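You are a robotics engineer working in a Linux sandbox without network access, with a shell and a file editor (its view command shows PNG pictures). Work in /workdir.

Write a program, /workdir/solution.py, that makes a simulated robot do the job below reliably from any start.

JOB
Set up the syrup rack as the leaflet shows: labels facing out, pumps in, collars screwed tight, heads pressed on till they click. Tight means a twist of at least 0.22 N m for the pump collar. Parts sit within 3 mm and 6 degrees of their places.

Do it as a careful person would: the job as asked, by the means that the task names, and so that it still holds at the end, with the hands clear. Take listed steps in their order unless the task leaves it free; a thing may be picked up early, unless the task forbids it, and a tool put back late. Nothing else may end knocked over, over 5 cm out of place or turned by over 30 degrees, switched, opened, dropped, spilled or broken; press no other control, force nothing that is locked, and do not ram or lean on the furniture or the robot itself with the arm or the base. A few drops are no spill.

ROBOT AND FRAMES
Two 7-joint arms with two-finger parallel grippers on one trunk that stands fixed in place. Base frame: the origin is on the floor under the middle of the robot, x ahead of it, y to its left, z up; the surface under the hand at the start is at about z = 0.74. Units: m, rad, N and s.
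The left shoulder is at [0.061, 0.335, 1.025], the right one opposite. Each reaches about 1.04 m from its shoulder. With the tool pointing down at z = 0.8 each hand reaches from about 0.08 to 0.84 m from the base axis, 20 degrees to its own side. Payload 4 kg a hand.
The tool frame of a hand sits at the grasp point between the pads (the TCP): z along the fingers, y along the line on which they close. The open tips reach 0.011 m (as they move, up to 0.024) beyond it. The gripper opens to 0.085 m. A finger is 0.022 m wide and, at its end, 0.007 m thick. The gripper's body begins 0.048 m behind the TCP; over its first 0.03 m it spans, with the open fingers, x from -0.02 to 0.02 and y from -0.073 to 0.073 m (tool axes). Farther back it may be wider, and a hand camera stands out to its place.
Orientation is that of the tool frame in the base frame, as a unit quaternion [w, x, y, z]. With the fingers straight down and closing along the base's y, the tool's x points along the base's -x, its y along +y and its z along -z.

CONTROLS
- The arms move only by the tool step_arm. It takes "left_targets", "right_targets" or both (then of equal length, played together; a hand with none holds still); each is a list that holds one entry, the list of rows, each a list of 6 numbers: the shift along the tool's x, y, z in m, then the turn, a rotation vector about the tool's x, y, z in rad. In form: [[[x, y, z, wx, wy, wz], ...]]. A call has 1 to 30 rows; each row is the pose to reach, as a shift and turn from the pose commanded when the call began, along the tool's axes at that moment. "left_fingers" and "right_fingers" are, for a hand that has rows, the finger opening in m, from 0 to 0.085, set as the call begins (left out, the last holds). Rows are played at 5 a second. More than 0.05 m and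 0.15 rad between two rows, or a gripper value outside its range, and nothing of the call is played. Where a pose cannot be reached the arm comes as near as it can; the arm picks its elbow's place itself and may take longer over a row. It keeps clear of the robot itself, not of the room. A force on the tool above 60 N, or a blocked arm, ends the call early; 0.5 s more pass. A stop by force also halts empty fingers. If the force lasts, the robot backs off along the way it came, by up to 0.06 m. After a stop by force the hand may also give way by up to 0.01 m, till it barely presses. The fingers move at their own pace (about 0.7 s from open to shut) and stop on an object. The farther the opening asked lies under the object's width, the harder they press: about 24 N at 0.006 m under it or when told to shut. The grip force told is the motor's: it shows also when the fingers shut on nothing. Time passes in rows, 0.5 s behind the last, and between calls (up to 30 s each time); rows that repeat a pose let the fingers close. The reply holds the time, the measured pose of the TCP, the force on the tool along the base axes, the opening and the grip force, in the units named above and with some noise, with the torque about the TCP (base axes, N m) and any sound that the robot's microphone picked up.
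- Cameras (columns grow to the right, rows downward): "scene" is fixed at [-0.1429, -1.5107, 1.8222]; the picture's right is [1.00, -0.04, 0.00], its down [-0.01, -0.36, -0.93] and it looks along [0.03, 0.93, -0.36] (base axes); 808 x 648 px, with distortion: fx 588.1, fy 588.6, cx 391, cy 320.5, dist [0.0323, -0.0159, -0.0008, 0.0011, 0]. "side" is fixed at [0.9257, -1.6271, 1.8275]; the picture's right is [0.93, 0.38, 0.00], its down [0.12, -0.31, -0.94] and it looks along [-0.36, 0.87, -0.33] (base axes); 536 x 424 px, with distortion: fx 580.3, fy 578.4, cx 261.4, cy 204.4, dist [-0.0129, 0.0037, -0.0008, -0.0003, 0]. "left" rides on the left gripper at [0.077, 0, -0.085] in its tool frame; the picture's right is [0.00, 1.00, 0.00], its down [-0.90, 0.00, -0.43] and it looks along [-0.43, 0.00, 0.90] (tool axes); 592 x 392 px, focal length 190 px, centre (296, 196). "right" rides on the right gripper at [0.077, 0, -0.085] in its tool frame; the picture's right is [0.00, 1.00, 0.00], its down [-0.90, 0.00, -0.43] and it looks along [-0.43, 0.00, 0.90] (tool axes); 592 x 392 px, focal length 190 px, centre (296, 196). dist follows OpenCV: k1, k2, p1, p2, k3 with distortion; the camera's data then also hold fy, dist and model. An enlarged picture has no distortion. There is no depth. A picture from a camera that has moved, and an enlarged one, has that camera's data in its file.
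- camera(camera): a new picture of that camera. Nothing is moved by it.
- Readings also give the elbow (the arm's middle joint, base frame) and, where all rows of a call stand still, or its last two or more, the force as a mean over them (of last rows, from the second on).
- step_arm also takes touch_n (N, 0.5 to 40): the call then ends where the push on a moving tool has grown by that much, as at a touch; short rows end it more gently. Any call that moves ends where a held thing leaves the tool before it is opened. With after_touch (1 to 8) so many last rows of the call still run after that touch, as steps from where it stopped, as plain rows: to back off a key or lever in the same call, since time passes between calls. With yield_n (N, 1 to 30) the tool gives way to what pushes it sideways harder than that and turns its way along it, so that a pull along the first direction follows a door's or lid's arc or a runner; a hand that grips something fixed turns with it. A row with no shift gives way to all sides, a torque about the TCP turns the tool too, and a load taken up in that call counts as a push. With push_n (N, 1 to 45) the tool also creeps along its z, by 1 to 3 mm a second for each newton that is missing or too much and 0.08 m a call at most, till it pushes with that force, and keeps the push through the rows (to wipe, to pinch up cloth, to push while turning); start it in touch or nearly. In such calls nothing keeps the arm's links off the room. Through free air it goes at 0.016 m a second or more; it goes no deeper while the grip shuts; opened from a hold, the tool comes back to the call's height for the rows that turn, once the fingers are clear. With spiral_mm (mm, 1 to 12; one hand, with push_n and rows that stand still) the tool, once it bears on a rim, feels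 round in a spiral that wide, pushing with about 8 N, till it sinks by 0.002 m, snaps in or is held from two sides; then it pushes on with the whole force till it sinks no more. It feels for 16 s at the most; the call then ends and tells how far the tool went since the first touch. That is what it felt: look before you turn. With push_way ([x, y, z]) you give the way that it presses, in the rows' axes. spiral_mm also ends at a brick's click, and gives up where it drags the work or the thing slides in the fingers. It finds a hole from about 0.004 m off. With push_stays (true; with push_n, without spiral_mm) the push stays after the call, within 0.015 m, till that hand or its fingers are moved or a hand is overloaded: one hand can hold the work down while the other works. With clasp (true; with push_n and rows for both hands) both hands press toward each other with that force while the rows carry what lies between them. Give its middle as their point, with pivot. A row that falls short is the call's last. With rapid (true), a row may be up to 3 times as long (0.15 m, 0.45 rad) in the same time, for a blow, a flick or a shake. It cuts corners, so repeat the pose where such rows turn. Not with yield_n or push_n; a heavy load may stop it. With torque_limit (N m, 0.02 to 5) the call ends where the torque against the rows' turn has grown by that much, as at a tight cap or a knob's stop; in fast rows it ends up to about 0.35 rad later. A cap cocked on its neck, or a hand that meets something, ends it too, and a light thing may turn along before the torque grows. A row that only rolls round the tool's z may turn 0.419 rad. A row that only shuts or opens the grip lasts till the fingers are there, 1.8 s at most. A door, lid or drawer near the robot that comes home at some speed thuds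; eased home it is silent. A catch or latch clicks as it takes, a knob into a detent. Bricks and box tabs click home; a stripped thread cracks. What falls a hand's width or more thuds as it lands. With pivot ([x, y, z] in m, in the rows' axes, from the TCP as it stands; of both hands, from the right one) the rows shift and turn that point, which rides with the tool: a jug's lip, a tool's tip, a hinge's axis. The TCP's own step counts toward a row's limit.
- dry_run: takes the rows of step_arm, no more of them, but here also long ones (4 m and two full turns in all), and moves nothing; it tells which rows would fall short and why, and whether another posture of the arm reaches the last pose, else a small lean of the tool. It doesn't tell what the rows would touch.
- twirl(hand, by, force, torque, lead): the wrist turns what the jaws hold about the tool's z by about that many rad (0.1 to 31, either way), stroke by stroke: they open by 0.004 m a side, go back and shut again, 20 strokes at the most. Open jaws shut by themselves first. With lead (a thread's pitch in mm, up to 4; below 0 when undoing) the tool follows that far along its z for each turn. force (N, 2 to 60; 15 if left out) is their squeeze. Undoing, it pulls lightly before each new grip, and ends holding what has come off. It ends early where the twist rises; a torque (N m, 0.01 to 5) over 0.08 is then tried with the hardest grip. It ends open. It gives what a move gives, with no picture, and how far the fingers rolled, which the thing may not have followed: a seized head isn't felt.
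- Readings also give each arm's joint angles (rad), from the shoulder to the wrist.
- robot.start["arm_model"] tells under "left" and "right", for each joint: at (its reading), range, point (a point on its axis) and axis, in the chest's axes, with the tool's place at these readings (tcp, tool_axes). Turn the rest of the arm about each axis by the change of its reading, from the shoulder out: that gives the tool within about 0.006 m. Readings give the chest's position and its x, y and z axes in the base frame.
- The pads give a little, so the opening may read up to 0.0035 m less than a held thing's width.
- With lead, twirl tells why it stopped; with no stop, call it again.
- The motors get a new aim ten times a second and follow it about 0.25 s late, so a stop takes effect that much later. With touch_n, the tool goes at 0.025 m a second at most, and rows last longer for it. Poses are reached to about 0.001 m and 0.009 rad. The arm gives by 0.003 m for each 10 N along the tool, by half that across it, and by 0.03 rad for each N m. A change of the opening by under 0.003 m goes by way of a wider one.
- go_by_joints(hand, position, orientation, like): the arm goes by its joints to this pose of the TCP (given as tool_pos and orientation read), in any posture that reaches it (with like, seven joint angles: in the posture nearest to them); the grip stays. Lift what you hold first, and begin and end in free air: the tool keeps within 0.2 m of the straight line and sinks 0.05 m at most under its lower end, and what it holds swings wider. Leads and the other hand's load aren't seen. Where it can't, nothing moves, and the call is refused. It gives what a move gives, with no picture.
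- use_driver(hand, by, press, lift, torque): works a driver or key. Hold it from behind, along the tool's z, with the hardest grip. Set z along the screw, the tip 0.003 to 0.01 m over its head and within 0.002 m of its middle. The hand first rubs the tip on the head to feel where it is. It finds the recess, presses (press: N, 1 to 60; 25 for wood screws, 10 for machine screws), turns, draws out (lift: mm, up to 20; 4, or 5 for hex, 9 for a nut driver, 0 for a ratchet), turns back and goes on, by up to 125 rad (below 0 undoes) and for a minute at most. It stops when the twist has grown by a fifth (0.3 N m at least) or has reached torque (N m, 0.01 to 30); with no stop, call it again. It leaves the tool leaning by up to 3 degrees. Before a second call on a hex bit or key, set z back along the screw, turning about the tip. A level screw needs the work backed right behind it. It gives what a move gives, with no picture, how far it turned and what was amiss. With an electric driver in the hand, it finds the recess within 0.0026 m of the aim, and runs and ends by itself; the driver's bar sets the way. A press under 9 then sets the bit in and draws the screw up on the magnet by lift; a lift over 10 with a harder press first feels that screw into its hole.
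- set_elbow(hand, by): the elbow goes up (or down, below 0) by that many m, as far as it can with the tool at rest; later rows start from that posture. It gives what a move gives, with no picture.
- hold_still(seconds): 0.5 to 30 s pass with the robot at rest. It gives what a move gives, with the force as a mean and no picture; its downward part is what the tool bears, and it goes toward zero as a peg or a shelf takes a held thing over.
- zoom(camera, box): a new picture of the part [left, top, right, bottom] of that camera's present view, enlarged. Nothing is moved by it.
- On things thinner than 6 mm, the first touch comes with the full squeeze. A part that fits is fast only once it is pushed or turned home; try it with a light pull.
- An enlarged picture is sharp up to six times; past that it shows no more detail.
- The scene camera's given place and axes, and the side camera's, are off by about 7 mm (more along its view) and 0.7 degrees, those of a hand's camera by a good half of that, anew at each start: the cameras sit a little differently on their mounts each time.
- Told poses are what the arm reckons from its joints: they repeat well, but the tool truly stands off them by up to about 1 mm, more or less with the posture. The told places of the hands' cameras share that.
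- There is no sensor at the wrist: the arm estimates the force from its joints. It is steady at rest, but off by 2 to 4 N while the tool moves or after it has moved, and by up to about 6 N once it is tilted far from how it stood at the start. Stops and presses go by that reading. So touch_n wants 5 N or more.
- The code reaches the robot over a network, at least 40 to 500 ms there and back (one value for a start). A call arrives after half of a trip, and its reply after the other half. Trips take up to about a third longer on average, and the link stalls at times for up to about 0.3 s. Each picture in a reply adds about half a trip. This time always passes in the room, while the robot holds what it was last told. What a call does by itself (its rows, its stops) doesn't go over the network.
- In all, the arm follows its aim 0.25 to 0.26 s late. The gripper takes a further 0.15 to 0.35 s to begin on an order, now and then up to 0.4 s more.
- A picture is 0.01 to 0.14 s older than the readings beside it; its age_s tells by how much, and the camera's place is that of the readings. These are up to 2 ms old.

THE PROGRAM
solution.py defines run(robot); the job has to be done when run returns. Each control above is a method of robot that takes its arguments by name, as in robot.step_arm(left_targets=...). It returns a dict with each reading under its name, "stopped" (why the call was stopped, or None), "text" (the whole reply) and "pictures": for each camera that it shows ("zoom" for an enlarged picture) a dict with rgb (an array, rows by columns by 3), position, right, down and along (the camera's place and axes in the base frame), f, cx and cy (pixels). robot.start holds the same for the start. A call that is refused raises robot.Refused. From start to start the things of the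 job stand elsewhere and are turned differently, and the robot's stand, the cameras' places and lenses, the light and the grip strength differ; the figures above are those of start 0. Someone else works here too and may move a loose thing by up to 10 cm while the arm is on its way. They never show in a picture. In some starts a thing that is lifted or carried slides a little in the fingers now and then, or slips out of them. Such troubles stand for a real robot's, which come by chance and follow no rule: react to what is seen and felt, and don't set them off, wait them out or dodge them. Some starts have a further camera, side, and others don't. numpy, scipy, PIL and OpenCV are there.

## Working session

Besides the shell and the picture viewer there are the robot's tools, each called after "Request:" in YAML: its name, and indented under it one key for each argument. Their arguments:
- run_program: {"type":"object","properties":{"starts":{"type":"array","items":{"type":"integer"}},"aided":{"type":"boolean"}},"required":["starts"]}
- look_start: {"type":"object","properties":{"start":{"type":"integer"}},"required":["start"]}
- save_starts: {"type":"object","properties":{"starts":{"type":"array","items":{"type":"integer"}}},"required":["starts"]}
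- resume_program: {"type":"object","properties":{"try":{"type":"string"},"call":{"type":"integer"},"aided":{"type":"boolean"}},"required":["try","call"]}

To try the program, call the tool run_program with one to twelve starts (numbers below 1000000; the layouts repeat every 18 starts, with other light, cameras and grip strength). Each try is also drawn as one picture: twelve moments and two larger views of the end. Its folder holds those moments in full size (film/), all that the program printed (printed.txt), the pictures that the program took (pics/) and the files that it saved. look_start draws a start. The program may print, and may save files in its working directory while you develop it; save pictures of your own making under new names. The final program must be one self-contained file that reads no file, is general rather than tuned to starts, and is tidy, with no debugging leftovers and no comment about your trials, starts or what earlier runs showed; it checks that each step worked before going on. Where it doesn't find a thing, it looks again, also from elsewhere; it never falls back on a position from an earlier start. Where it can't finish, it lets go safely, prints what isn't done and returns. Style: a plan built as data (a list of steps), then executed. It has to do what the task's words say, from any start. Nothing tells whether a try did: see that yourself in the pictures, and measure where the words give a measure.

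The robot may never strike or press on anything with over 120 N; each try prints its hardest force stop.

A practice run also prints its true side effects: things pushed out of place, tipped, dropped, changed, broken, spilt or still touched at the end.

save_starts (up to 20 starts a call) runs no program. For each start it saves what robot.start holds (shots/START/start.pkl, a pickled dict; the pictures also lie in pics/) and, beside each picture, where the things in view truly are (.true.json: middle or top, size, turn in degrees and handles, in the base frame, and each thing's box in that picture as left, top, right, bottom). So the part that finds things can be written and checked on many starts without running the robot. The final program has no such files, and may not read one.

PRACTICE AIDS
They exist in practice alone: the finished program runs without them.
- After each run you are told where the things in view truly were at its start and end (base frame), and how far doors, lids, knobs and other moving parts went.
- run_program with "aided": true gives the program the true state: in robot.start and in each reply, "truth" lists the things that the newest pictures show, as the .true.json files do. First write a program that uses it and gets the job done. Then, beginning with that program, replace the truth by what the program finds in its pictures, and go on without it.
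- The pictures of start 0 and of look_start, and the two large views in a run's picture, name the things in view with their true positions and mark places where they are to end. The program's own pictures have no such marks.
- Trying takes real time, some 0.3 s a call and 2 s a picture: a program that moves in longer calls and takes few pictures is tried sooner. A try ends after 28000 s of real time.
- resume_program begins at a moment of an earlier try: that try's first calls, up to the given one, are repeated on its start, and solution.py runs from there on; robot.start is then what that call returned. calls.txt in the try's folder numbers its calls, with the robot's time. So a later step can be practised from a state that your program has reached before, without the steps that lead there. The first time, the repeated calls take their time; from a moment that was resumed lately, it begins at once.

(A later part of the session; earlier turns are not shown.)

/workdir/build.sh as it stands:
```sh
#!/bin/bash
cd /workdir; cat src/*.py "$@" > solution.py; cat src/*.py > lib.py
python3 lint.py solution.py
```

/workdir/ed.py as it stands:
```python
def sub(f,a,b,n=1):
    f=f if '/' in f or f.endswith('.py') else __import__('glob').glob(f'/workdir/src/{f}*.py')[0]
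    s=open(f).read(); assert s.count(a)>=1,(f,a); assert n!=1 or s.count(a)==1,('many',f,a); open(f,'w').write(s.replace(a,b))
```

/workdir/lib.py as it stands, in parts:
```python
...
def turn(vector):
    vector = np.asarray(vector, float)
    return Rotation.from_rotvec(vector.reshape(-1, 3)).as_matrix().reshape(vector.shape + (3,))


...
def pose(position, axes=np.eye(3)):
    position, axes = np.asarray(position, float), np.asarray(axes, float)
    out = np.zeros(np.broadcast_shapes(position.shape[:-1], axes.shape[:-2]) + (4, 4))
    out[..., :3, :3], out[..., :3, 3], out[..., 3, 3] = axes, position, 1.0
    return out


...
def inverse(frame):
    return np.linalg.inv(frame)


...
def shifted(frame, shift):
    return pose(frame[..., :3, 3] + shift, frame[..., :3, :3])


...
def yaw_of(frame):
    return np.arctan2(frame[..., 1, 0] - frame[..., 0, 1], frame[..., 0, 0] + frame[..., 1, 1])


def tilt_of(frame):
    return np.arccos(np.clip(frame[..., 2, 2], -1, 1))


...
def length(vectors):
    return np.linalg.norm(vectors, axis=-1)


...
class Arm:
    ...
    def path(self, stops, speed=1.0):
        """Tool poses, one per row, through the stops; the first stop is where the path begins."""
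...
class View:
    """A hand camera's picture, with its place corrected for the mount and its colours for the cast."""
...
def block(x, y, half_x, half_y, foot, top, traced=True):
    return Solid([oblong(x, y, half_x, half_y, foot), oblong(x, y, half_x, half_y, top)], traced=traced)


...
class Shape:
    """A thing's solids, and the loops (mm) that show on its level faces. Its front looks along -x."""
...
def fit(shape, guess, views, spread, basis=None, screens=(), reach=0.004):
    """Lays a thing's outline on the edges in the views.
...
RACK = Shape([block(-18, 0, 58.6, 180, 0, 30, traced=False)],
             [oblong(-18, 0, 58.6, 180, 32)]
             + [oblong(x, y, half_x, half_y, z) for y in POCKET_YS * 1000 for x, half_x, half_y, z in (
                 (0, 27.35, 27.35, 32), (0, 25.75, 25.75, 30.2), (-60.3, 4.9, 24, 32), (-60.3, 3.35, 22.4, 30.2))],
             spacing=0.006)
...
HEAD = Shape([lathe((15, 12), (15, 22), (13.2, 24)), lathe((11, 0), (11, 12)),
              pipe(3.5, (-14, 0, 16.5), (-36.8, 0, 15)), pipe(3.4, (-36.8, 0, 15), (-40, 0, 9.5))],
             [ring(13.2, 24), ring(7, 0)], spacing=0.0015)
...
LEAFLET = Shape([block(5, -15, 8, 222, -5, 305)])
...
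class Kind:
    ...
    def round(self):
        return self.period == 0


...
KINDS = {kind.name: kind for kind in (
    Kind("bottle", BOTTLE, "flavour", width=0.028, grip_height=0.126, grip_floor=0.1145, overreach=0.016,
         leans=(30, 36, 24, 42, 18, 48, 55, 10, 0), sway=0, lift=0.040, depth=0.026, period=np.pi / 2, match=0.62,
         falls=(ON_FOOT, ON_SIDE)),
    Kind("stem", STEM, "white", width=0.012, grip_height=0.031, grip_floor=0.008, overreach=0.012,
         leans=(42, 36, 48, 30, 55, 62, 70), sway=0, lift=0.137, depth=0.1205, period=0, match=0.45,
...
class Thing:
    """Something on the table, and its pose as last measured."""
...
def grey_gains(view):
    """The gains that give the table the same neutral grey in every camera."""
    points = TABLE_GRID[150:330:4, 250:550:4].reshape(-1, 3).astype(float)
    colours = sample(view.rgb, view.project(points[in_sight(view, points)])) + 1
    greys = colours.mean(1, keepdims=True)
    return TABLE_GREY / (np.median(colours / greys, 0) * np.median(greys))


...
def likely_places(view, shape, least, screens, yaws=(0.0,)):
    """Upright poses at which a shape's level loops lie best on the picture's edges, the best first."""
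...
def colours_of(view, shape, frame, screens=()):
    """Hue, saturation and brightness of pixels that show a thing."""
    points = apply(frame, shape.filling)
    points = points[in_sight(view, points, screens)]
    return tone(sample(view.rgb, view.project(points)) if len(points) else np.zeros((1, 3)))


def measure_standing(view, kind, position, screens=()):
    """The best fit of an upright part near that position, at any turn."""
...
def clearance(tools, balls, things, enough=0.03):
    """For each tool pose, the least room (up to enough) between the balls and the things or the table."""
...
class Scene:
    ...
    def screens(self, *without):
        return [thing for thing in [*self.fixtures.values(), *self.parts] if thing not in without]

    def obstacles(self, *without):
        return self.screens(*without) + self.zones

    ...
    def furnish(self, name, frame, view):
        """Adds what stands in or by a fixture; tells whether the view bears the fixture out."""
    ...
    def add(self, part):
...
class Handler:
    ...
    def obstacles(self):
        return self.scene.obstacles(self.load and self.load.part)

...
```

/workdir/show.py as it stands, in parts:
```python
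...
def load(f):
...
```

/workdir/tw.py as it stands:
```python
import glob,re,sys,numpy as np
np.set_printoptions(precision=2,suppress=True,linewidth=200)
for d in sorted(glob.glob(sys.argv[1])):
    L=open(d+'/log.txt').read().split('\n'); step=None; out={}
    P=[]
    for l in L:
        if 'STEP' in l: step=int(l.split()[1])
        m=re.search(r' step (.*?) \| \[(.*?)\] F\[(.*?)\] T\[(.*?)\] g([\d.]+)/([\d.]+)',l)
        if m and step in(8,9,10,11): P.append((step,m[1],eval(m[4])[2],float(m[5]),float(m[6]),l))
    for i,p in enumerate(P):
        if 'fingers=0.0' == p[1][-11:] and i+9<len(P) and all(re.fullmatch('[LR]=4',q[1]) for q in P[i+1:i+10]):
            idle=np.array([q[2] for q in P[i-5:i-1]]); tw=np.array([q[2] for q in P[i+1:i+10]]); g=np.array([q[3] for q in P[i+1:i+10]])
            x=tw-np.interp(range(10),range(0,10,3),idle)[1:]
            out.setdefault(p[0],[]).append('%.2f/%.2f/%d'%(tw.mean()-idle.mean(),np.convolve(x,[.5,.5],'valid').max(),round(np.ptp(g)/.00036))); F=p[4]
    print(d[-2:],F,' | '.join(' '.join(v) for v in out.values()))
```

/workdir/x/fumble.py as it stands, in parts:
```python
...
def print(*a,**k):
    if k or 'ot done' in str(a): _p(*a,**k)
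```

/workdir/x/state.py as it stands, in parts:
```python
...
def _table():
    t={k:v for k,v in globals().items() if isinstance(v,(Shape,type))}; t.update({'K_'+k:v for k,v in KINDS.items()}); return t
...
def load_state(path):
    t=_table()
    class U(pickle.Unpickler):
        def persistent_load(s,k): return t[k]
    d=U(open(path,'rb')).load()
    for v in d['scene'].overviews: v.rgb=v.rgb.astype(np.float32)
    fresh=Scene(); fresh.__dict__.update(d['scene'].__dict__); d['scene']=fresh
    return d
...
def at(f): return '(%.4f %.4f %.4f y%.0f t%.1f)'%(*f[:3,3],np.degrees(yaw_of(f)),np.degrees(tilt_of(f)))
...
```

View /workdir/v/a.png

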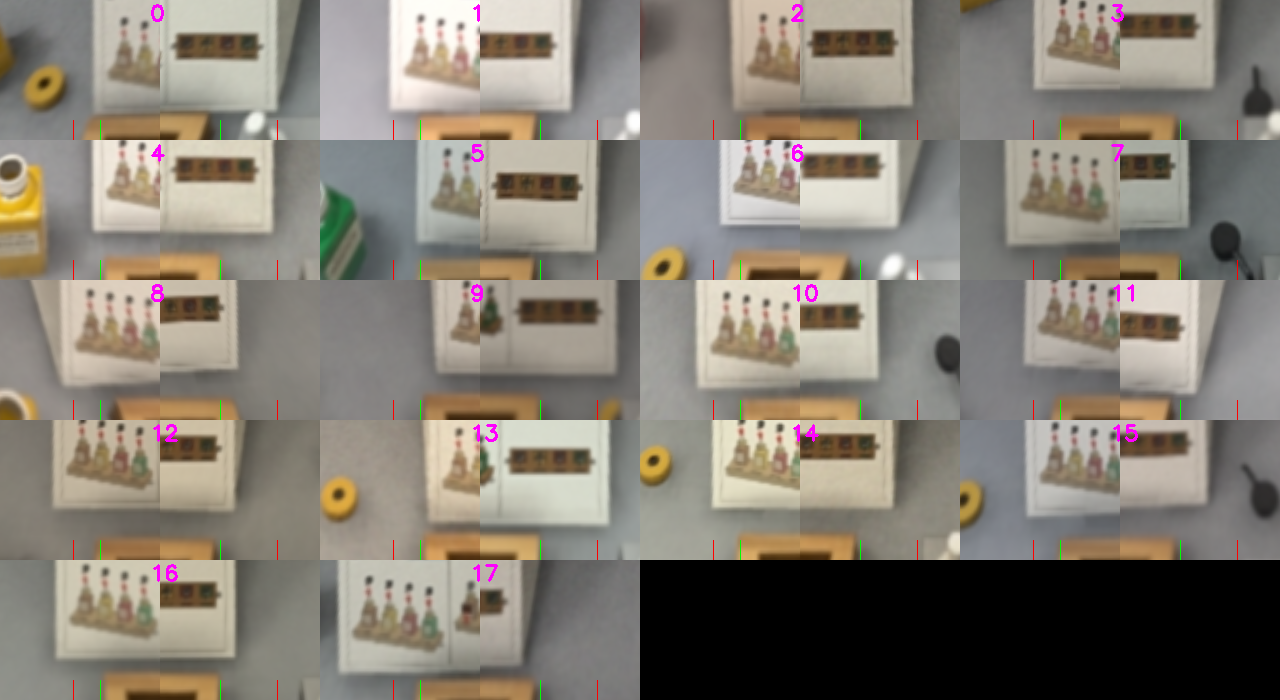

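```bash
cd /workdir
sed -n '1,/^def fit/p' src/30_shapes.py; grep -n -i "leaflet\|BACKDROP" src/*.py | cut -c1-170
```

```text
# ---------------------------------------------------------------------------- shapes

def ring(radius, height, sides=36):
    angles = np.arange(sides) * 2 * np.pi / sides
    return np.c_[radius * np.cos(angles), radius * np.sin(angles), np.full(sides, height)]


def oblong(x, y, half_x, half_y, height):
    return np.array([[x + a * half_x, y + b * half_y, height] for a, b in ((1, 1), (-1, 1), (-1, -1), (1, -1))])


class Solid:
    """A convex piece of a thing, from its corners in mm."""

    def __init__(self, corners, turned=False, traced=True):
        self.corners, self.turned, self.traced = np.concatenate(corners) / 1000, turned, traced
        self.planes = np.unique(ConvexHull(self.corners).equations.round(6), axis=0)
        low, high = self.corners.min(0), self.corners.max(0)
        self.middle, self.half = (low + high) / 2, (high - low) / 2

    def distance(self, points):
        """Signed distance from the box or cylinder that holds the piece."""
        off = abs(points - self.middle)
        if self.turned:
            off = np.stack([np.hypot(off[..., 0], off[..., 1]), off[..., 2]], -1) - self.half[1:]
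        else:
            off = off - self.half
        return length(off.clip(0)) + off.max(-1).clip(None, 0)

    def hides(self, points, eye, swell):
        near = points @ self.planes[:, :3].T + self.planes[:, 3] - swell
        far = self.planes[:, :3] @ eye + self.planes[:, 3] - swell
        cross = near / np.where(near == far, 1e-12, near - far)
        enter = np.where(near >= far, cross, 0).max(1).clip(0)
        return enter < np.where(near < far, cross, 1).min(1).clip(None, 1)


def lathe(*profile, traced=True):
    return Solid([ring(radius, height) for radius, height in profile], True, traced)


def block(x, y, half_x, half_y, foot, top, traced=True):
    return Solid([oblong(x, y, half_x, half_y, foot), oblong(x, y, half_x, half_y, top)], traced=traced)


def rounded_square(half, radius, height):
    arc = ring(radius, 0, 16)
    return np.concatenate([corner + arc[(arc[:, :2] * corner[:2] > -1e-6).all(1)]
                           for corner in oblong(0, 0, half - radius, half - radius, height)])


def pipe(radius, *ends):
    way = unit(np.subtract(ends[1], ends[0]))
    section = ring(radius, 0, 12) @ np.stack([np.cross([0, 1, 0], way), [0, 1, 0], way])
    return Solid([section + end for end in ends])


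class Shape:
    """A thing's solids, and the loops (mm) that show on its level faces. Its front looks along -x."""

    def __init__(self, solids, loops=(), spacing=0.002):
        self.solids, self.loops, self.spacing = solids, [np.asarray(loop) / 1000 for loop in loops], spacing
        self.corners = np.concatenate([solid.corners for solid in solids])
        self.middle = (self.corners.min(0) + self.corners.max(0)) / 2
        self.radius = length(self.corners - self.middle).max()

    @cached_property
    def filling(self):
        """Points spread evenly through the solids."""
        points = np.random.default_rng(0).uniform(self.corners.min(0), self.corners.max(0), (3000, 3))
        depths = [(points @ solid.planes[:, :3].T + solid.planes[:, 3]).max(1) for solid in self.solids]
        return points[np.min(depths, 0) < -0.0008][:300]


def resting(shape, down):
    """The pose in which a shape rests on level ground, its middle over the origin, with that way of its own down."""
    down = unit(np.asarray(down, float))
    axes = turn(unit(np.cross(down + [1e-9, 0, 0], -UP)) * np.arccos(-down[2]))
    return pose(-np.r_[(axes @ shape.middle)[:2], (shape.corners @ axes[2]).min()], axes)


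def finger_tip(gap):
    """How far beyond the TCP the fingers end at that opening."""
    return np.sqrt(0.0572 ** 2 - (gap / 2 - 0.005) ** 2) - 0.0325


def gripper_balls(gap):
    """The hand as balls (x, y, z, radius) in its tool frame."""
    half, tip, shut = gap / 2, finger_tip(gap), 1 - gap / OPEN
    knuckle = (0.062 - 0.006 * shut ** 2, -0.090 + 0.024 * shut)
    rods = [((-0.0072, 0, 0.0072), (half + 0.0038, tip - 0.0038), (half + 0.0038, tip - 0.034), 0.0038, 6),
            ((0,), (half + 0.0075, tip - 0.017), (half + 0.0075, tip - 0.038), 0.007, 4),
            ((0,), (half + 0.016, tip - 0.049), (half + 0.016, tip - 0.049), 0.009, 1),
            ((-0.011, 0.011), (half + 0.008, tip - 0.046), (0.0132, -0.0805), 0.008, 6),
            ((-0.006, 0.006), (half + 0.0245, tip - 0.052), knuckle, 0.0075, 5)]
    finger = np.array([[x, y, z, radius] for xs, a, b, radius, count in rods for x in xs
                       for y, z in np.linspace(a, b, count)])
    palm = [[0, y, -0.068, 0.02] for y in (-0.015, 0.015)] + [[0, 0, -0.105, 0.04]]
    wrist = [[0, 0, z, 0.048] for z in np.linspace(-0.14, -WRIST_TO_TCP, 5)]
    camera = [[0.082, 0, -0.096, 0.024], [0.06, 0, -0.12, 0.016]] + [[0.06, y, -0.153, 0.026] for y in (-0.027, 0.027)]
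    return np.concatenate([finger, finger * [1, -1, 1, 1], palm, wrist, camera])


def balls_in_view(gap):
    balls = gripper_balls(gap)
    palm = [[0.014, y, -0.0775, 0.016] for y in (-0.017, 0.0, 0.017)]
    return np.r_[balls[(balls[:, 0] < 0.03) & (balls[:, 2] > -0.11)], palm]


def behind_hand(view, points, swell=0.0015):
    balls = balls_in_view(view.gap)
    centres, sights = apply(view.tool, balls[:, :3]) - view.eye, points - view.eye
    along = unit(sights) @ centres.T
    nearest = np.clip(along, 0, length(sights)[:, None])
    return (length(centres) ** 2 - nearest * (2 * along - nearest) < (balls[:, 3] + swell) ** 2).any(1)


def behind(shape, frame, eye, points, swell):
    back = inverse(frame)
    points, eye = apply(back, points), apply(back, eye)
    sights = unit(points - eye)
    near = length(np.cross(sights, shape.middle - eye)) < shape.radius + abs(swell)
    hidden = np.zeros(len(points), bool)
    if near.any():
        hidden[near] = np.any([solid.hides(points[near], eye, swell) for solid in shape.solids], 0)
    return hidden


def in_sight(view, points, screens=()):
    seen = view.shows(view.project(points), 2) & ~behind_hand(view, points)
    for thing in screens:
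        seen[seen] = ~behind(thing.shape, thing.frame, view.eye, points[seen], 0.0015)
    return seen


def trace(loops, spacing):
    """Evenly spaced points along closed loops, and the loops' directions there."""
    points, ways = [], []
    for loop in loops:
        sides = np.roll(loop, -1, 0) - loop
        ends = np.cumsum(length(sides))
        count = max(6, int(ends[-1] / spacing))
        marks = (np.arange(count) + 0.5) * ends[-1] / count
        at = np.searchsorted(ends, marks)
        ways.append(unit(sides[at]))
        points.append(loop[at] + sides[at] - ways[-1] * (ends[at] - marks)[:, None])
    return np.concatenate(points), np.concatenate(ways)


def outline(shape, frame, view, screens=()):
    """Points (thing's frame) on the edges that a view shows of a thing, and the edges' normals in the picture."""
    loops = list(shape.loops)
    for solid in shape.solids:
        if solid.traced:
            flat = view.project(apply(frame, solid.corners)).astype(np.float32)
            loops.append(solid.corners[cv2.convexHull(flat, returnPoints=False)[:, 0]])
    spacing = max(shape.spacing, 1.5 * length(apply(frame, shape.middle) - view.eye) / view.focal)
    points, ways = trace(loops, spacing)
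    placed = apply(frame, points)
    seen = in_sight(view, placed, screens) & ~behind(shape, frame, view.eye, placed, -0.0002)
    along = view.project(apply(frame, points[seen] + 1e-4 * ways[seen])) - view.project(placed[seen])
    return points[seen], unit(along) @ np.array([[0, 1], [-1, 0]])


def edge_strength(view, pixels, normals, offsets):
    """How sharply the colour changes along each normal, from 0 to 1; edges that run another way count little."""
    lines = pixels[:, None] + normals[:, None] * offsets[:, None]
    across, down = (sample(slope, lines, cv2.INTER_CUBIC) for slope in view.slopes)
    nx, ny = normals[:, :1, None], normals[:, 1:, None]
    change = (length(across * nx + down * ny) - length(across * ny - down * nx)).clip(0) * view.shows(lines)
    return change / (change + 0.06)


def fit(shape, guess, views, spread, basis=None, screens=(), reach=0.004):
src/00_head.py:1:"""Sets up the syrup rack as its leaflet shows: bottles, pump stems, collars, heads, tags.
src/35_parts.py:34:# Room left for the leaflet and the wall behind the rack, and for whatever lies past the stem stand.
src/35_parts.py:35:LEAFLET = Shape([block(5, -15, 8, 222, -5, 305)])
src/35_parts.py:36:LEAFLET_ON_RACK = pose([0.057, 0, 0.002], turn([0, np.radians(30), 0]))
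src/35_parts.py:37:BACKDROP = Shape([block(325, 0, 50, 1500, 0, 1500), block(190, -15, 85, 222, 0, 90), block(230, -15, 45, 222, 0, 200)])
src/60_scene.py:72:        view, things = self.overviews[0], [thing for thing in self.obstacles() if thing.shape is not BACKDROP]
src/60_scene.py:109:            self.fixtures["leaflet"] = Thing(LEAFLET, frame @ LEAFLET_ON_RACK)
src/60_scene.py:110:            self.zones.append(Thing(BACKDROP, frame))
src/80_job.py:5:FLAVOURS = ("caramel", "banana", "cherry", "mint")      # as the leaflet shows them, from the left
```

```bash
cd /workdir; cat > t1.py <<'EOF'
from rx import *
runs={}
for d in sorted(glob.glob('runs/01[5-9]_*')+glob.glob('runs/02*')):
    if os.path.exists(d+'/s00.pkl') and os.path.exists(d+'/p003.pkl'): runs.setdefault(int(d.split('start')[1])%18,[]).append(d)
S=Shape([block(1,0,1,210,0,297)],spacing=.006)
for k in sorted(runs):
  for d in runs[k][-2:]:
    st=load_state(d+'/s00.pkl'); sc=st['scene']; R=sc.fixtures['rack']
    vs=[]
    for n,a in((3,0),(4,1)):
        p=pickle.load(open(f'{d}/p{n:03d}.pkl','rb')); vs.append(View(p[0],st['arms'][a][0],p[2],st.get('gains',[1,1])[a]))
    out=[]
    for V in (vs,vs[1:]):
        t=time.time()
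        f,m=max((fit(S,R.frame@pose([.06+dx,dy,.002],turn([0,.5236,0])),V,np.array([.006,.006,0,0,.02,0]),screens=[R],reach=.012) for dx in(0,.015) for dy in np.arange(-.05,.051,.02)),key=lambda r:r[1])
        l=inverse(R.frame)@f; out+=[(l[:2,3]*1e3).round(),np.degrees(tilt_of(l)).round(1),round(m,2),round(time.time()-t,1)]
        if V is vs:
            f,m=fit(S,f,V,np.array([.003,.003,.003,0,.02,.02]),screens=[R],reach=.006); l=inverse(R.frame)@f; out+=['free',(l[:3,3]*1e3).round(),np.degrees(tilt_of(l)).round(1),np.degrees(yaw_of(l)).round(1),round(m,2),'|']
    print(k,*out)
EOF
python3 t1.py
```

```text
0 [ 53. -27.] 29.6 0.96 0.2 free [ 55. -27.   7.] 30.0 -0.1 0.95 | [ 58. -18.] 31.1 0.99 0.1
0 [ 53. -26.] 29.8 0.86 0.2 free [ 54. -27.   4.] 30.0 0.3 0.91 | [ 58. -19.] 30.6 0.98 0.1
1 [54. -1.] 29.4 0.96 0.2 free [56. -0.  6.] 29.9 -0.3 1.0 | [58. -0.] 28.9 0.99 0.1
1 [54. -2.] 29.2 0.94 0.2 free [55. -1.  6.] 29.8 -0.4 1.0 | [59. -1.] 28.5 0.95 0.1
2 [ 60. -21.] 30.2 0.86 0.2 free [ 58. -21.   5.] 30.0 0.8 0.99 | [ 57. -21.] 28.6 0.86 0.1
2 [ 58. -21.] 28.6 0.93 0.2 free [ 57. -22.   7.] 30.0 0.5 0.99 | [ 57. -21.] 28.8 0.97 0.1
3 [78. -2.] 28.0 0.96 0.2 free [76. -2.  7.] 29.7 0.0 1.0 | [78.  5.] 30.5 0.99 0.1
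3 [77. -2.] 28.6 1.0 0.2 free [76. -2.  5.] 29.8 0.1 1.0 | [78. -2.] 27.9 0.93 0.1
4 [ 75. -20.] 30.5 0.9 0.2 free [ 74. -21.   4.] 30.0 -0.5 0.93 | [ 75. -22.] 29.6 0.99 0.1
4 [ 74. -24.] 27.7 0.78 0.2 free [ 72. -22.   6.] 29.8 -0.8 0.98 | [ 76. -17.] 31.2 0.96 0.1
5 [ 61. -26.] 32.4 0.68 0.2 free [ 57. -25.   6.] 32.9 -1.3 0.93 | [ 58. -28.] 30.9 0.76 0.1
5 [ 50. -27.] 33.1 0.83 0.2 free [ 58. -26.   5.] 30.0 -1.2 1.0 | [ 60. -27.] 30.7 0.85 0.1
6 [78.  1.] 29.2 1.0 0.2 free [78.  0.  3.] 29.3 0.3 0.98 | [77. -0.] 29.3 0.99 0.1
6 [79.  3.] 29.2 0.75 0.2 free [77. -3.  9.] 30.1 -0.0 0.8 | [78. -2.] 28.2 0.95 0.1
7 [75. 26.] 30.6 0.68 0.2 free [71. 23.  4.] 30.0 1.9 0.98 | [65. 24.] 28.6 0.79 0.1
7 [70. 24.] 31.0 0.69 0.2 free [70. 21.  7.] 29.9 1.8 0.62 | [71. 31.] 29.0 0.8 0.1
8 [71.  9.] 30.5 0.65 0.2 free [66.  7.  5.] 30.1 1.8 1.0 | [73. 20.] 30.2 0.79 0.1
8 [72.  8.] 30.3 0.68 0.2 free [67.  6.  4.] 31.9 1.8 0.94 | [66. 13.] 28.8 0.79 0.1
9 [ 73. -47.] 29.3 0.97 0.2 free [ 72. -47.   4.] 29.9 -0.0 0.98 | [ 72. -47.] 29.4 1.0 0.1
9 [ 72. -48.] 28.5 0.94 0.2 free [ 70. -47.   6.] 29.9 -0.1 0.96 | [ 72. -48.] 28.7 0.99 0.1
10 [63. 13.] 30.4 0.83 0.2 free [62. 11.  6.] 30.1 1.2 1.0 | [63. 12.] 31.0 0.85 0.1
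10 [62. 13.] 30.5 0.74 0.2 free [62. 12.  4.] 30.1 1.0 0.97 | [61. 13.] 29.0 0.81 0.1
11 [74. 14.] 31.1 0.61 0.2 free [69. 14.  3.] 30.9 -1.4 0.7 | [74. 16.] 31.9 0.79 0.1
11 [73. -5.] 28.3 0.62 0.2 free [72. -2.  0.] 28.4 -0.7 0.61 | [74. 15.] 32.2 0.79 0.1
12 [74. 17.] 28.7 1.0 0.2 free [73. 17.  6.] 29.9 -0.3 1.0 | [75. 18.] 29.0 0.99 0.1
12 [75. 20.] 29.2 0.96 0.2 free [74. 20.  4.] 29.9 -0.2 0.94 | [74. 18.] 29.1 1.0 0.1
13 [ 63. -39.] 28.9 0.94 0.2 free [ 61. -38.   5.] 29.8 -0.2 0.97 | [ 62. -39.] 28.9 1.0 0.1
13 [ 63. -39.] 28.6 0.96 0.2 free [ 61. -39.   5.] 29.7 -0.2 0.97 | [ 62. -39.] 28.9 0.99 0.1
14 [77. -1.] 28.7 1.0 0.2 free [76. -1.  5.] 29.9 -0.1 1.0 | [78. -1.] 28.7 0.98 0.1
14 [77. -1.] 28.9 1.0 0.2 free [76. -0.  4.] 29.8 -0.1 1.0 | [78. -1.] 28.6 0.98 0.1
15 [71.  7.] 30.9 0.62 0.2 free [71.  5.  6.] 30.0 1.5 1.0 | [51. -7.] 30.0 0.75 0.1
15 [51. -4.] 30.7 0.59 0.2 free [52. -2. -3.] 29.6 -0.3 0.49 | [51. -5.] 30.2 0.74 0.1
16 [67. 16.] 28.7 1.0 0.2 free [66. 15.  5.] 29.9 0.3 1.0 | [68. 23.] 30.8 0.99 0.1
16 [68. 16.] 28.3 0.98 0.2 free [66. 15.  6.] 29.8 0.2 1.0 | [68. 23.] 31.0 0.99 0.1
17 [58. 53.] 29.7 0.78 0.2 free [58. 50.  4.] 29.8 0.9 1.0 | [50. 48.] 30.5 0.87 0.1
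17 [57. 52.] 29.2 0.8 0.2 free [57. 49.  5.] 30.0 0.8 1.0 | [53. 48.] 29.5 0.86 0.1
```

```bash
cd /workdir; cat > t.py <<'EOF'
from ed import sub
sub('35','''LEAFLET = Shape([block(5, -15, 8, 222, -5, 305)])
LEAFLET_ON_RACK = pose([0.057, 0, 0.002], turn([0, np.radians(30), 0]))
BACKDROP = Shape([block(325, 0, 50, 1500, 0, 1500), block(190, -15, 85, 222, 0, 90), block(230, -15, 45, 222, 0, 200)])
''','''LEAFLET = Shape([block(5, 0, 8, 214, -8, 302)])
LEAFLET_ON_RACK = pose([0.066, 0, 0.005], turn([0, np.radians(30), 0]))
BACKDROP = Shape([block(325, 0, 50, 1500, 0, 1500), block(200, 0, 75, 214, 0, 90), block(235, 0, 40, 214, 0, 200)])
''')
sub('35','''TAG_EDGE = Shape([block(0, 0, 3, 22, 36.5, 39.5)])
''','''TAG_EDGE = Shape([block(0, 0, 3, 22, 36.5, 39.5)])
SHEET = Shape([block(1, 0, 1, 210, 0, 297)], spacing=0.006)
''')
sub('40','''def flavour_of(hue''','''def measure_leaflet(views, rack):
    guesses = [rack.frame @ shifted(LEAFLET_ON_RACK, [x, y, 0]) for x in (-0.007, 0.007) for y in np.linspace(-0.05, 0.05, 11)]
    spread = np.array([0.005, 0.005, 0, 0, 0, 0.02])
    return max((fit(SHEET, guess, views, spread, screens=[rack], reach=0.012) for guess in guesses),
               key=lambda found: found[1])[0]


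def flavour_of(hue''')
sub('60','''            self.fixtures["leaflet"] = Thing(LEAFLET, frame @ LEAFLET_ON_RACK)
            self.zones.append(Thing(BACKDROP, frame))
''','''            leaflet = measure_leaflet(self.overviews, Thing(RACK, frame))
            self.fixtures["leaflet"] = Thing(LEAFLET, leaflet)
            self.zones.append(Thing(BACKDROP, shifted(frame, (leaflet - frame)[:3, 3] * [0, 1, 0])))
''')
sub('70','''            arm.gains = grey_gains(View(picture, arm.mount, arm.gap))
''','''            arm.gains = grey_gains(View(picture, arm.mount, arm.gap))
            self.scene.overviews.append(View(picture, arm.mount, arm.gap, arm.gains))
''')
EOF
python3 t.py; ./build.sh; mkdir -p st; cat > mkst.py <<'EOF'
from rx import *
import io
runs={}
for d in sorted(glob.glob('runs/01[5-9]_*')+glob.glob('runs/02*')):
    if os.path.exists(d+'/s00.pkl') and os.path.exists(d+'/p003.pkl'): runs.setdefault(int(d.split('start')[1])%18,[]).append(d)
for k in sorted(runs):
  out=[]
  for d in runs[k]:
    st=load_state(d+'/s00.pkl'); sc=st['scene']; R=sc.fixtures['rack']; vs=[]
    for n,a in((3,0),(4,1)):
        p=pickle.load(open(f'{d}/p{n:03d}.pkl','rb')); vs.append(View(p[0],st['arms'][a][0],p[2],st.get('gains',[1,1])[a]))
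    f=measure_leaflet(vs,R); l=inverse(R.frame)@f; out+=[d[5:8],(l[:2,3]*1e3).round(),np.degrees(yaw_of(l)).round(1),len(sc.parts),'|']
  print(k,*out)
EOF
python3 mkst.py; cat fake.py
```

```text
0 015 [ 56. -26.] -0.3 20 | 019 [ 55. -27.] -0.2 20 | 020 [ 54. -27.] 0.3 20 |
1 016 [56. -1.] -0.2 20 | 018 [56.  0.] -0.3 20 | 019 [56. -0.] -0.3 20 | 020 [55. -1.] -0.4 20 |
2 016 [ 56. -21.] 0.6 20 | 019 [ 58. -21.] 0.9 20 | 020 [ 57. -22.] 0.5 20 |
3 017 [77. -1.] -0.0 20 | 018 [76. -0.] 0.0 20 | 019 [77. -2.] -0.0 20 | 020 [76. -2.] 0.1 20 |
4 017 [ 74. -22.] -0.5 20 | 019 [ 73. -21.] -0.5 20 | 020 [ 71. -22.] -0.8 20 |
5 017 [ 58. -24.] -1.3 16 | 018 [ 58. -25.] -1.3 20 | 019 [ 58. -26.] -1.3 20 | 020 [ 58. -26.] -1.2 20 |
6 017 [77. -1.] 0.2 20 | 018 [73. -4.] -0.1 20 | 019 [78.  0.] 0.1 20 | 021 [77. -3.] -0.2 20 |
7 017 [71. 23.] 1.8 19 | 019 [71. 24.] 1.8 19 | 021 [69. 21.] 1.8 19 |
8 016 [66.  6.] 2.0 20 | 019 [66.  7.] 1.8 20 | 021 [67.  7.] 2.0 20 |
9 015 [ 71. -47.] -0.2 20 | 018 [ 71. -48.] -0.1 20 | 019 [ 72. -47.] -0.1 20 | 021 [ 71. -47.] -0.2 20 |
10 017 [60. 11.] 1.0 20 | 019 [62. 11.] 1.2 20 | 021 [62. 12.] 1.0 20 |
11 017 [64. 13.] -3.0 20 | 019 [64. 13.] -3.0 20 | 021 [64. 13.] -3.2 20 |
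12 017 [73. 20.] -0.2 20 | 020 [73. 18.] -0.3 20 | 021 [74. 20.] -0.2 20 |
13 017 [ 62. -38.] -0.3 20 | 020 [ 61. -38.] -0.3 20 | 021 [ 61. -39.] -0.2 20 |
14 017 [76. -1.] 0.0 20 | 020 [76. -1.] -0.1 20 | 021 [76. -1.] -0.1 20 |
15 017 [71.  5.] 1.4 20 | 020 [70.  5.] 1.5 20 | 021 [72.  5.] 1.7 20 |
16 017 [66. 15.] 0.3 20 | 020 [66. 15.] 0.3 20 | 021 [66. 15.] 0.3 20 |
17 018 [57. 50.] 0.8 20 | 020 [58. 50.] 0.9 20 | 021 [57. 49.] 0.8 20 |
"""fake.py [-v] state.pkl ... : runs the plan on a kinematic robot with perfect perception"""
import sys,time,os
os.environ['OMP_NUM_THREADS']=os.environ['OPENBLAS_NUM_THREADS']='1'
exec(compile(open('lib.py').read(),'lib.py','exec')); exec(open('x/state.py').read())
V='-v' in sys.argv
class Fake:
    class Refused(Exception): pass
    def __init__(s): s.start=pickle.load(open('shots/0/start.pkl','rb')); s.r=dict(s.start); s.t=0; s.n=0; s.turn={}; s.grip={}
    def put(s,a,q):
        T=a.chain(q[None])[0][0]; s.r[a.name+'_joint angles']=q; s.r[a.name+'_tool_pos']=T[:3,3]; s.r[a.name+'_orientation']=np.roll(Rotation.from_matrix(T[:3,:3]).as_quat(),1); return T
    def go_by_joints(s,hand,position,orientation,like):
        a=s.arms[hand]; g=pose(position,Rotation.from_quat(np.roll(orientation,-1)).as_matrix()); q=np.array(like,float)
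        tr,ok=a.follow(q,a.path([a.chain(q[None])[0][0],g],.5)[None]); s.cmd[hand]=s.put(a,tr[0,-1]); s.t+=5; log('J'+hand[0]); return dict(s.r)
    def hold_still(s,seconds): s.t+=seconds; return dict(s.r)
    def step_arm(s,**k):
        s.n+=1; s.r['heard']='snap' if 'push_n' in k else ''; s.r['stopped']=None
        for h,a in s.arms.items():
            if h+'_targets' not in k: continue
            rows=np.array(k[h+'_targets'][0]); P=s.cmd[h]@pose(rows[:,:3],turn(rows[:,3:])); Q=np.r_[[s.cmd[h]],P]; D=inverse(Q[:-1])@Q[1:]; m=3 if k.get('rapid') else 1
            assert len(rows)<=30 and length(D[:,:3,3]).max()<.05*m and length(turn_of(D[:,:3,:3])).max()<.15*m,(length(D[:,:3,3]),length(turn_of(D[:,:3,:3])))
            s.t+=max(len(rows)*.2,length(D[:,:3,3]).sum()/.025*('touch_n' in k))+.9
            if h+'_fingers' in k:
                g=k[h+'_fingers']; s.t+=.6*(len(rows)==1); near=[p for p in s.f.scene.parts if length(apply(p.frame,UP*p.kind.grip_height)-s.cmd[h][:3,3])<.025 and g<p.kind.width]
                s.grip[h]=near[0] if near else None; s.grip[h]=max(near,key=lambda p:p.kind.width) if near else None; s.r[h+'_finger_gap']=s.grip[h].kind.width if near else g
            p=s.grip.get(h); s.r[h+'_torque']=[0,0,0]
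            if p and p.shape is COLLAR and p in s.f.scene.seated.values():
                s.turn[p]=s.turn.get(p,0)-turn_of(Q[1:,:3,:3]@np.swapaxes(Q[:-1,:3,:3],1,2))[:,2].sum()
                if s.turn[p]>12.9: s.r[h+'_torque']=[0,0,.4]; s.r[h+'_finger_gap']=.0374+.0005*np.sin(12*s.turn[p])
            tr,ok=a.follow(np.array(s.r[h+'_joint angles']),P[None])
            if not ok[0] and not k.get('rapid'): log('NOTKEPT',at(P[-1]),tr[0,-1].round(1))
            room=clearance(P,gripper_balls(s.r[h+'_finger_gap']),s.f.scene.obstacles(p)).min()
            if room<0: log('ROOM%.1f'%(room*1e3))
            s.put(a,tr[0,-1]); s.cmd[h]=P[-1]
        return dict(s.r)
out=[]
def log(*a):
    out.append(' '.join(map(str,a)))
def hook(cls,name,fn):
    old=getattr(cls,name); setattr(cls,name,lambda *a,**k:fn(old,*a,**k))
def read_label(old,sc,arm,b):
    eye=apply(arm.tool,CAMERA[:3,3]); b.true=getattr(b,'true',yaw_of(b.frame))
    for k in range(4):
        side=b.frame@upright(0,0,0,k*np.pi/2)
        if label_slant(side,eye)>.22: b.label_votes[k]+=1 if k==0 else -1
    return True
def lower(old,f,goal,*a,**k): f.load.arm.go(goal,speed=.15,touch_n=8); return 0.
hook(Scene,"astray",lambda *a:[]); hook(Scene,"label_in_front",lambda *a:True); hook(Arm,"look",lambda *a:None)
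def take(old,f,leg,*a):
    if V or leg.cost>8 or leg.act!='seat': log(leg_text(leg))
    return old(f,leg,*a)
hook(Scene,'take_in',lambda *a:None); hook(Scene,'read_label',read_label); hook(Handler,'remeasure',lambda *a,**k:True); hook(Handler,'measure_load',lambda *a,**k:True)
hook(Handler,'lower',lower); hook(Handler,'approach',take); hook(Setback,'__init__',lambda old,s,*a:(log('SETBACK',*a),old(s,*a))[1]); looks_bare=lambda *a:True
exec(open('x/fakemore.py').read()) if os.path.exists('x/fakemore.py') else 0
def setup(f,path):
    st=load_state(path); r=f.rig.robot; f.scene=st['scene']; r.f=f; r.arms={a.name:a for a in f.rig.arms}; r.cmd={}
    for a,(m,aim,q) in zip(f.rig.arms,st['arms']): a.aim=r.cmd[a.name]=r.put(a,q)
    f.rig.reply=dict(r.r); return f
_print=print
if __name__=='__main__':
  print=lambda *a:log(*a) if 'Not done' in str(a) else 0
  for path in [a for a in sys.argv[1:] if a[0]!='-']:
    r=Fake(); del out[:]; t=time.process_time(); Handler.get_bearings=lambda f:setup(f,path); run(r)
    _print('==',path,'t=%d calls=%d cpu=%d'%(r.t,r.n,time.process_time()-t)); seen=[]
    for o in out:
        if o not in seen: _print('  ',o,'x%d'%out.count(o) if out.count(o)>1 else ''); seen.append(o)
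```

```bash
cd /workdir; cat > mkst.py <<'EOF'
from rx import *
import io
runs={}
for d in sorted(glob.glob('runs/01[5-9]_*')+glob.glob('runs/02*')):
    if os.path.exists(d+'/s00.pkl') and os.path.exists(d+'/p003.pkl'): runs.setdefault(int(d.split('start')[1])%18,[]).append(d)
pick={0:'015',9:'015',1:'016',2:'016',8:'016',5:'018',17:'018',7:'021'}
for k in sorted(runs):
    d=[d for d in runs[k] if d[5:8]==pick.get(k,'017')][0]
    st=load_state(d+'/s00.pkl'); sc=st['scene']; R=sc.fixtures['rack']; vs=[]
    for n,a in((3,0),(4,1)):
        p=pickle.load(open(f'{d}/p{n:03d}.pkl','rb')); vs.append(View(p[0],st['arms'][a][0],p[2],st.get('gains',[1,1])[a]))
    sc.zones=[z for z in sc.zones if z.shape is not BACKDROP]; o=sc.overviews; sc.overviews=vs; sc.furnish('rack',R.frame,None); sc.overviews=o
    if k==7:
        for n in (5,36,40,42,55):
            v=show.load(f'{d}/p{n:03d}.pkl')
            for least in (.7,.65,.6,.55,.5,.45,.4,.35,.3,.25):
                g=[g for g in likely_places(v,HEAD,least,sc.screens()) if length(g[:2,3]-[.81,-.24])<.04]
                if g: break
            for g in g:
                h,s_,b=colours_of(v,HEAD,g,sc.screens()); f,m=measure_standing(v,KINDS['head'],g[:3,3],sc.screens())
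                print(n,least,g[:2,3],'free',clearance(g,np.array([[0,0,.012,.001]]),sc.obstacles()),np.median(s_),np.percentile(b,[5,15]),at(f),m)
        sc.add(Thing(HEAD,f,KINDS['head']))
    names={id(v):k for k,v in _table().items()}
    class P(pickle.Pickler):
        def persistent_id(s,o): return names.get(id(o))
    for v in sc.overviews: v.__dict__.pop('slopes',None); v.__dict__.pop('ground',None); v.rgb=v.rgb.round().astype(np.uint8)
    P(open(f'st/{k:02d}.pkl','wb')).dump(st)
EOF
python3 mkst.py; cat > fk.sh <<'EOF'
#!/bin/bash
python3 fake.py st/0[0-7].pkl > o1.txt 2>&1 & python3 fake.py st/0[89].pkl st/1*.pkl > o2.txt 2>&1; wait; cat o1.txt o2.txt | grep -v "^   J[lr]\|bottle . cost 1" | sed -E 's/([0-9]\.[0-9]{3})[0-9]/\1/g; s/ 0.740 / /g; s/ t0.0//g' | cut -c1-130
EOF
timeout 400 ./fk.sh
```

```text
Traceback (most recent call last):
  File "/workdir/fake.py", line 62, in <module>
    r=Fake(); del out[:]; t=time.process_time(); Handler.get_bearings=lambda f:setup(f,path); run(r)
                                                                                              ~~~^^^
  File "lib.py", line 2159, in run
    fitter.get_bearings()
    ~~~~~~~~~~~~~~~~~~~^^
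  File "/workdir/fake.py", line 62, in <lambda>
    r=Fake(); del out[:]; t=time.process_time(); Handler.get_bearings=lambda f:setup(f,path); run(r)
                                                                               ~~~~~^^^^^^^^
  File "/workdir/fake.py", line 55, in setup
    st=load_state(path); r=f.rig.robot; f.scene=st['scene']; r.f=f; r.arms={a.name:a for a in f.rig.arms}; r.cmd={}
  File "<string>", line 16, in load_state
FileNotFoundError: [Errno 2] No such file or directory: 'st/0[0-7].pkl'
Traceback (most recent call last):
  File "/workdir/fake.py", line 62, in <module>
    r=Fake(); del out[:]; t=time.process_time(); Handler.get_bearings=lambda f:setup(f,path); run(r)
                                                                                              ~~~^^^
  File "lib.py", line 2159, in run
    fitter.get_bearings()
    ~~~~~~~~~~~~~~~~~~~^^
  File "/workdir/fake.py", line 62, in <lambda>
    r=Fake(); del out[:]; t=time.process_time(); Handler.get_bearings=lambda f:setup(f,path); run(r)
                                                                               ~~~~~^^^^^^^^
  File "/workdir/fake.py", line 55, in setup
    st=load_state(path); r=f.rig.robot; f.scene=st['scene']; r.f=f; r.arms={a.name:a for a in f.rig.arms}; r.cmd={}
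  File "<string>", line 16, in load_state
FileNotFoundError: [Errno 2] No such file or directory: 'st/0[89].pkl'Traceback (most recent call last):
  File "/workdir/mkst.py", line 23, in <module>
    names={id(v):k for k,v in _table().items()}
                              ^^^^^^
NameError: name '_table' is not defined
```

```bash
cd /workdir; sed -i '1a from rx import _table' mkst.py; python3 mkst.py && timeout 400 ./fk.sh
```

```text
5 0.7 [ 0.82  -0.224] free 0.03 0.026341569 [37.572 47.28 ] (0.8205 -0.2234 0.7400 y36 t0.0) 0.9583333333333334
36 0.7 [ 0.818 -0.222] free 0.03 0.027191827 [23.952 29.046] (0.8201 -0.2234 0.7400 y36 t0.0) 0.8333333333333334
40 0.7 [ 0.822 -0.222] free 0.03 0.015996033 [76.446 87.017] (0.8204 -0.2223 0.7400 y36 t0.0) 0.933738569261422
42 0.65 [ 0.822 -0.224] free 0.03 0.025073651 [41.89  44.605] (0.8205 -0.2239 0.7400 y7 t0.0) 0.9487179487179487
55 0.65 [ 0.822 -0.222] free 0.03 0.023057418 [ 78.886 107.201] (0.8200 -0.2211 0.7400 y37 t0.0) 0.9210526315789473
== st/00.pkl t=870 calls=410 cpu=6
   car.bottle l cost 6.4 lean 30 take 54 put -30 sway -0 STAGE(0.712 0.583 y-176)(0.780 0.510 y100) 
== st/01.pkl t=918 calls=422 cpu=14
   head r cost 12.3 lean 8 take 36 put 82 sway 17 STAGE(0.836 -0.300 y-116)(0.460 -0.010 y-70) 
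== st/02.pkl t=894 calls=410 cpu=7
   che.bottle l cost 6.4 lean 24 take 24 put -70 sway 0 STAGE(0.829 0.314 y-176)(0.400 0.030 y90) 
== st/03.pkl t=940 calls=437 cpu=17
   che.bottle l cost 6.8 lean 24 take -44 put 50 sway -0 STAGE(0.717 0.459 y-144)(0.800 0.410 y-50) 
   head l cost 7.2 lean 24 take -24 put -90 sway -0 STAGE(0.551 -0.283 y166)(0.440 -0.010 y100) 
   head r cost 14.5 lean 12 take 16 put 38 sway -10 STAGE(0.810 -0.206 y-12)(0.620 0.110 y10) 
== st/04.pkl t=928 calls=421 cpu=10
   head r cost 8.0 lean 24 take -15 put 80 sway -0 STAGE(0.572 -0.313 y-175)(0.500 -0.170 y-80) 
== st/05.pkl t=851 calls=395 cpu=6
== st/06.pkl t=947 calls=431 cpu=17
   min.bottle l cost 6.8 lean 30 take 30 put -70 sway -0 STAGE(0.818 0.519 y-160)(0.440 0.130 y100) 
   head l cost 6.8 lean 24 take -14 put -80 sway -0 STAGE(0.566 -0.031 y146)(0.500 -0.030 y80) 
   head r cost 8.5 lean 24 take -8 put 100 sway 0 STAGE(0.865 -0.137 y142)(0.440 0.010 y-110) 
== st/07.pkl t=893 calls=415 cpu=8
   min.bottle l cost 6.8 lean 30 take -60 put 20 sway -0 STAGE(0.656 0.250 y-130)(0.620 0.210 y-50) 
== st/08.pkl t=888 calls=403 cpu=6
   NOTKEPT (0.708 -0.197 0.895 y-100 t153.0) [-3.  -0.9 -2.7  1.  -0.9  1.3  1.8] 
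   NOTKEPT (0.708 -0.197 0.894 y-100 t153.0) [-3.  -0.9 -2.7  1.  -0.8  1.3  1.8] 
== st/09.pkl t=965 calls=437 cpu=21
   collar r cost 24.1 lean 6 take 13 put 13 sway 34 DRAG(0.782 -0.253 y-0)(0.765 -0.212 y-0) 
   ROOM-8.0 
   ROOM-9.0 x2
   collar r cost 17.1 lean 8 take -70 put 30 sway 0 STAGE(0.765 -0.212 y-0)(0.500 0.250 y100) 
   head r cost 19.3 lean 52 take 41 put 31 sway 17 STAGE(0.663 -0.055 y80)(0.600 0.230 y70) 
   ROOM-0.4 
== st/10.pkl t=877 calls=398 cpu=6
== st/11.pkl t=857 calls=398 cpu=6
== st/12.pkl t=930 calls=421 cpu=9
   min.bottle l cost 6.9 lean 24 take 40 put -80 sway -0 STAGE(0.715 0.464 y-150)(0.400 0.010 y90) 
   head r cost 7.1 lean 24 take -13 put 70 sway 0 STAGE(0.828 -0.251 y-173)(0.520 -0.150 y-90) 
== st/13.pkl t=892 calls=409 cpu=6
   NOTKEPT (0.589 0.237 1.080 y-69 t144.0) [ 0.6  1.   0.9  0.5 -0.1  2.1 -1.9] 
== st/14.pkl t=888 calls=407 cpu=9
== st/15.pkl t=894 calls=408 cpu=8
   head r cost 7.6 lean 18 take 43 put 90 sway -0 STAGE(0.788 -0.213 y-147)(0.400 0.070 y-100) 
== st/16.pkl t=873 calls=404 cpu=5
== st/17.pkl t=890 calls=410 cpu=7
   che.bottle l cost 6.6 lean 24 take 43 put -60 sway 0 STAGE(0.805 0.382 y-167)(0.400 0.070 y90) 
```

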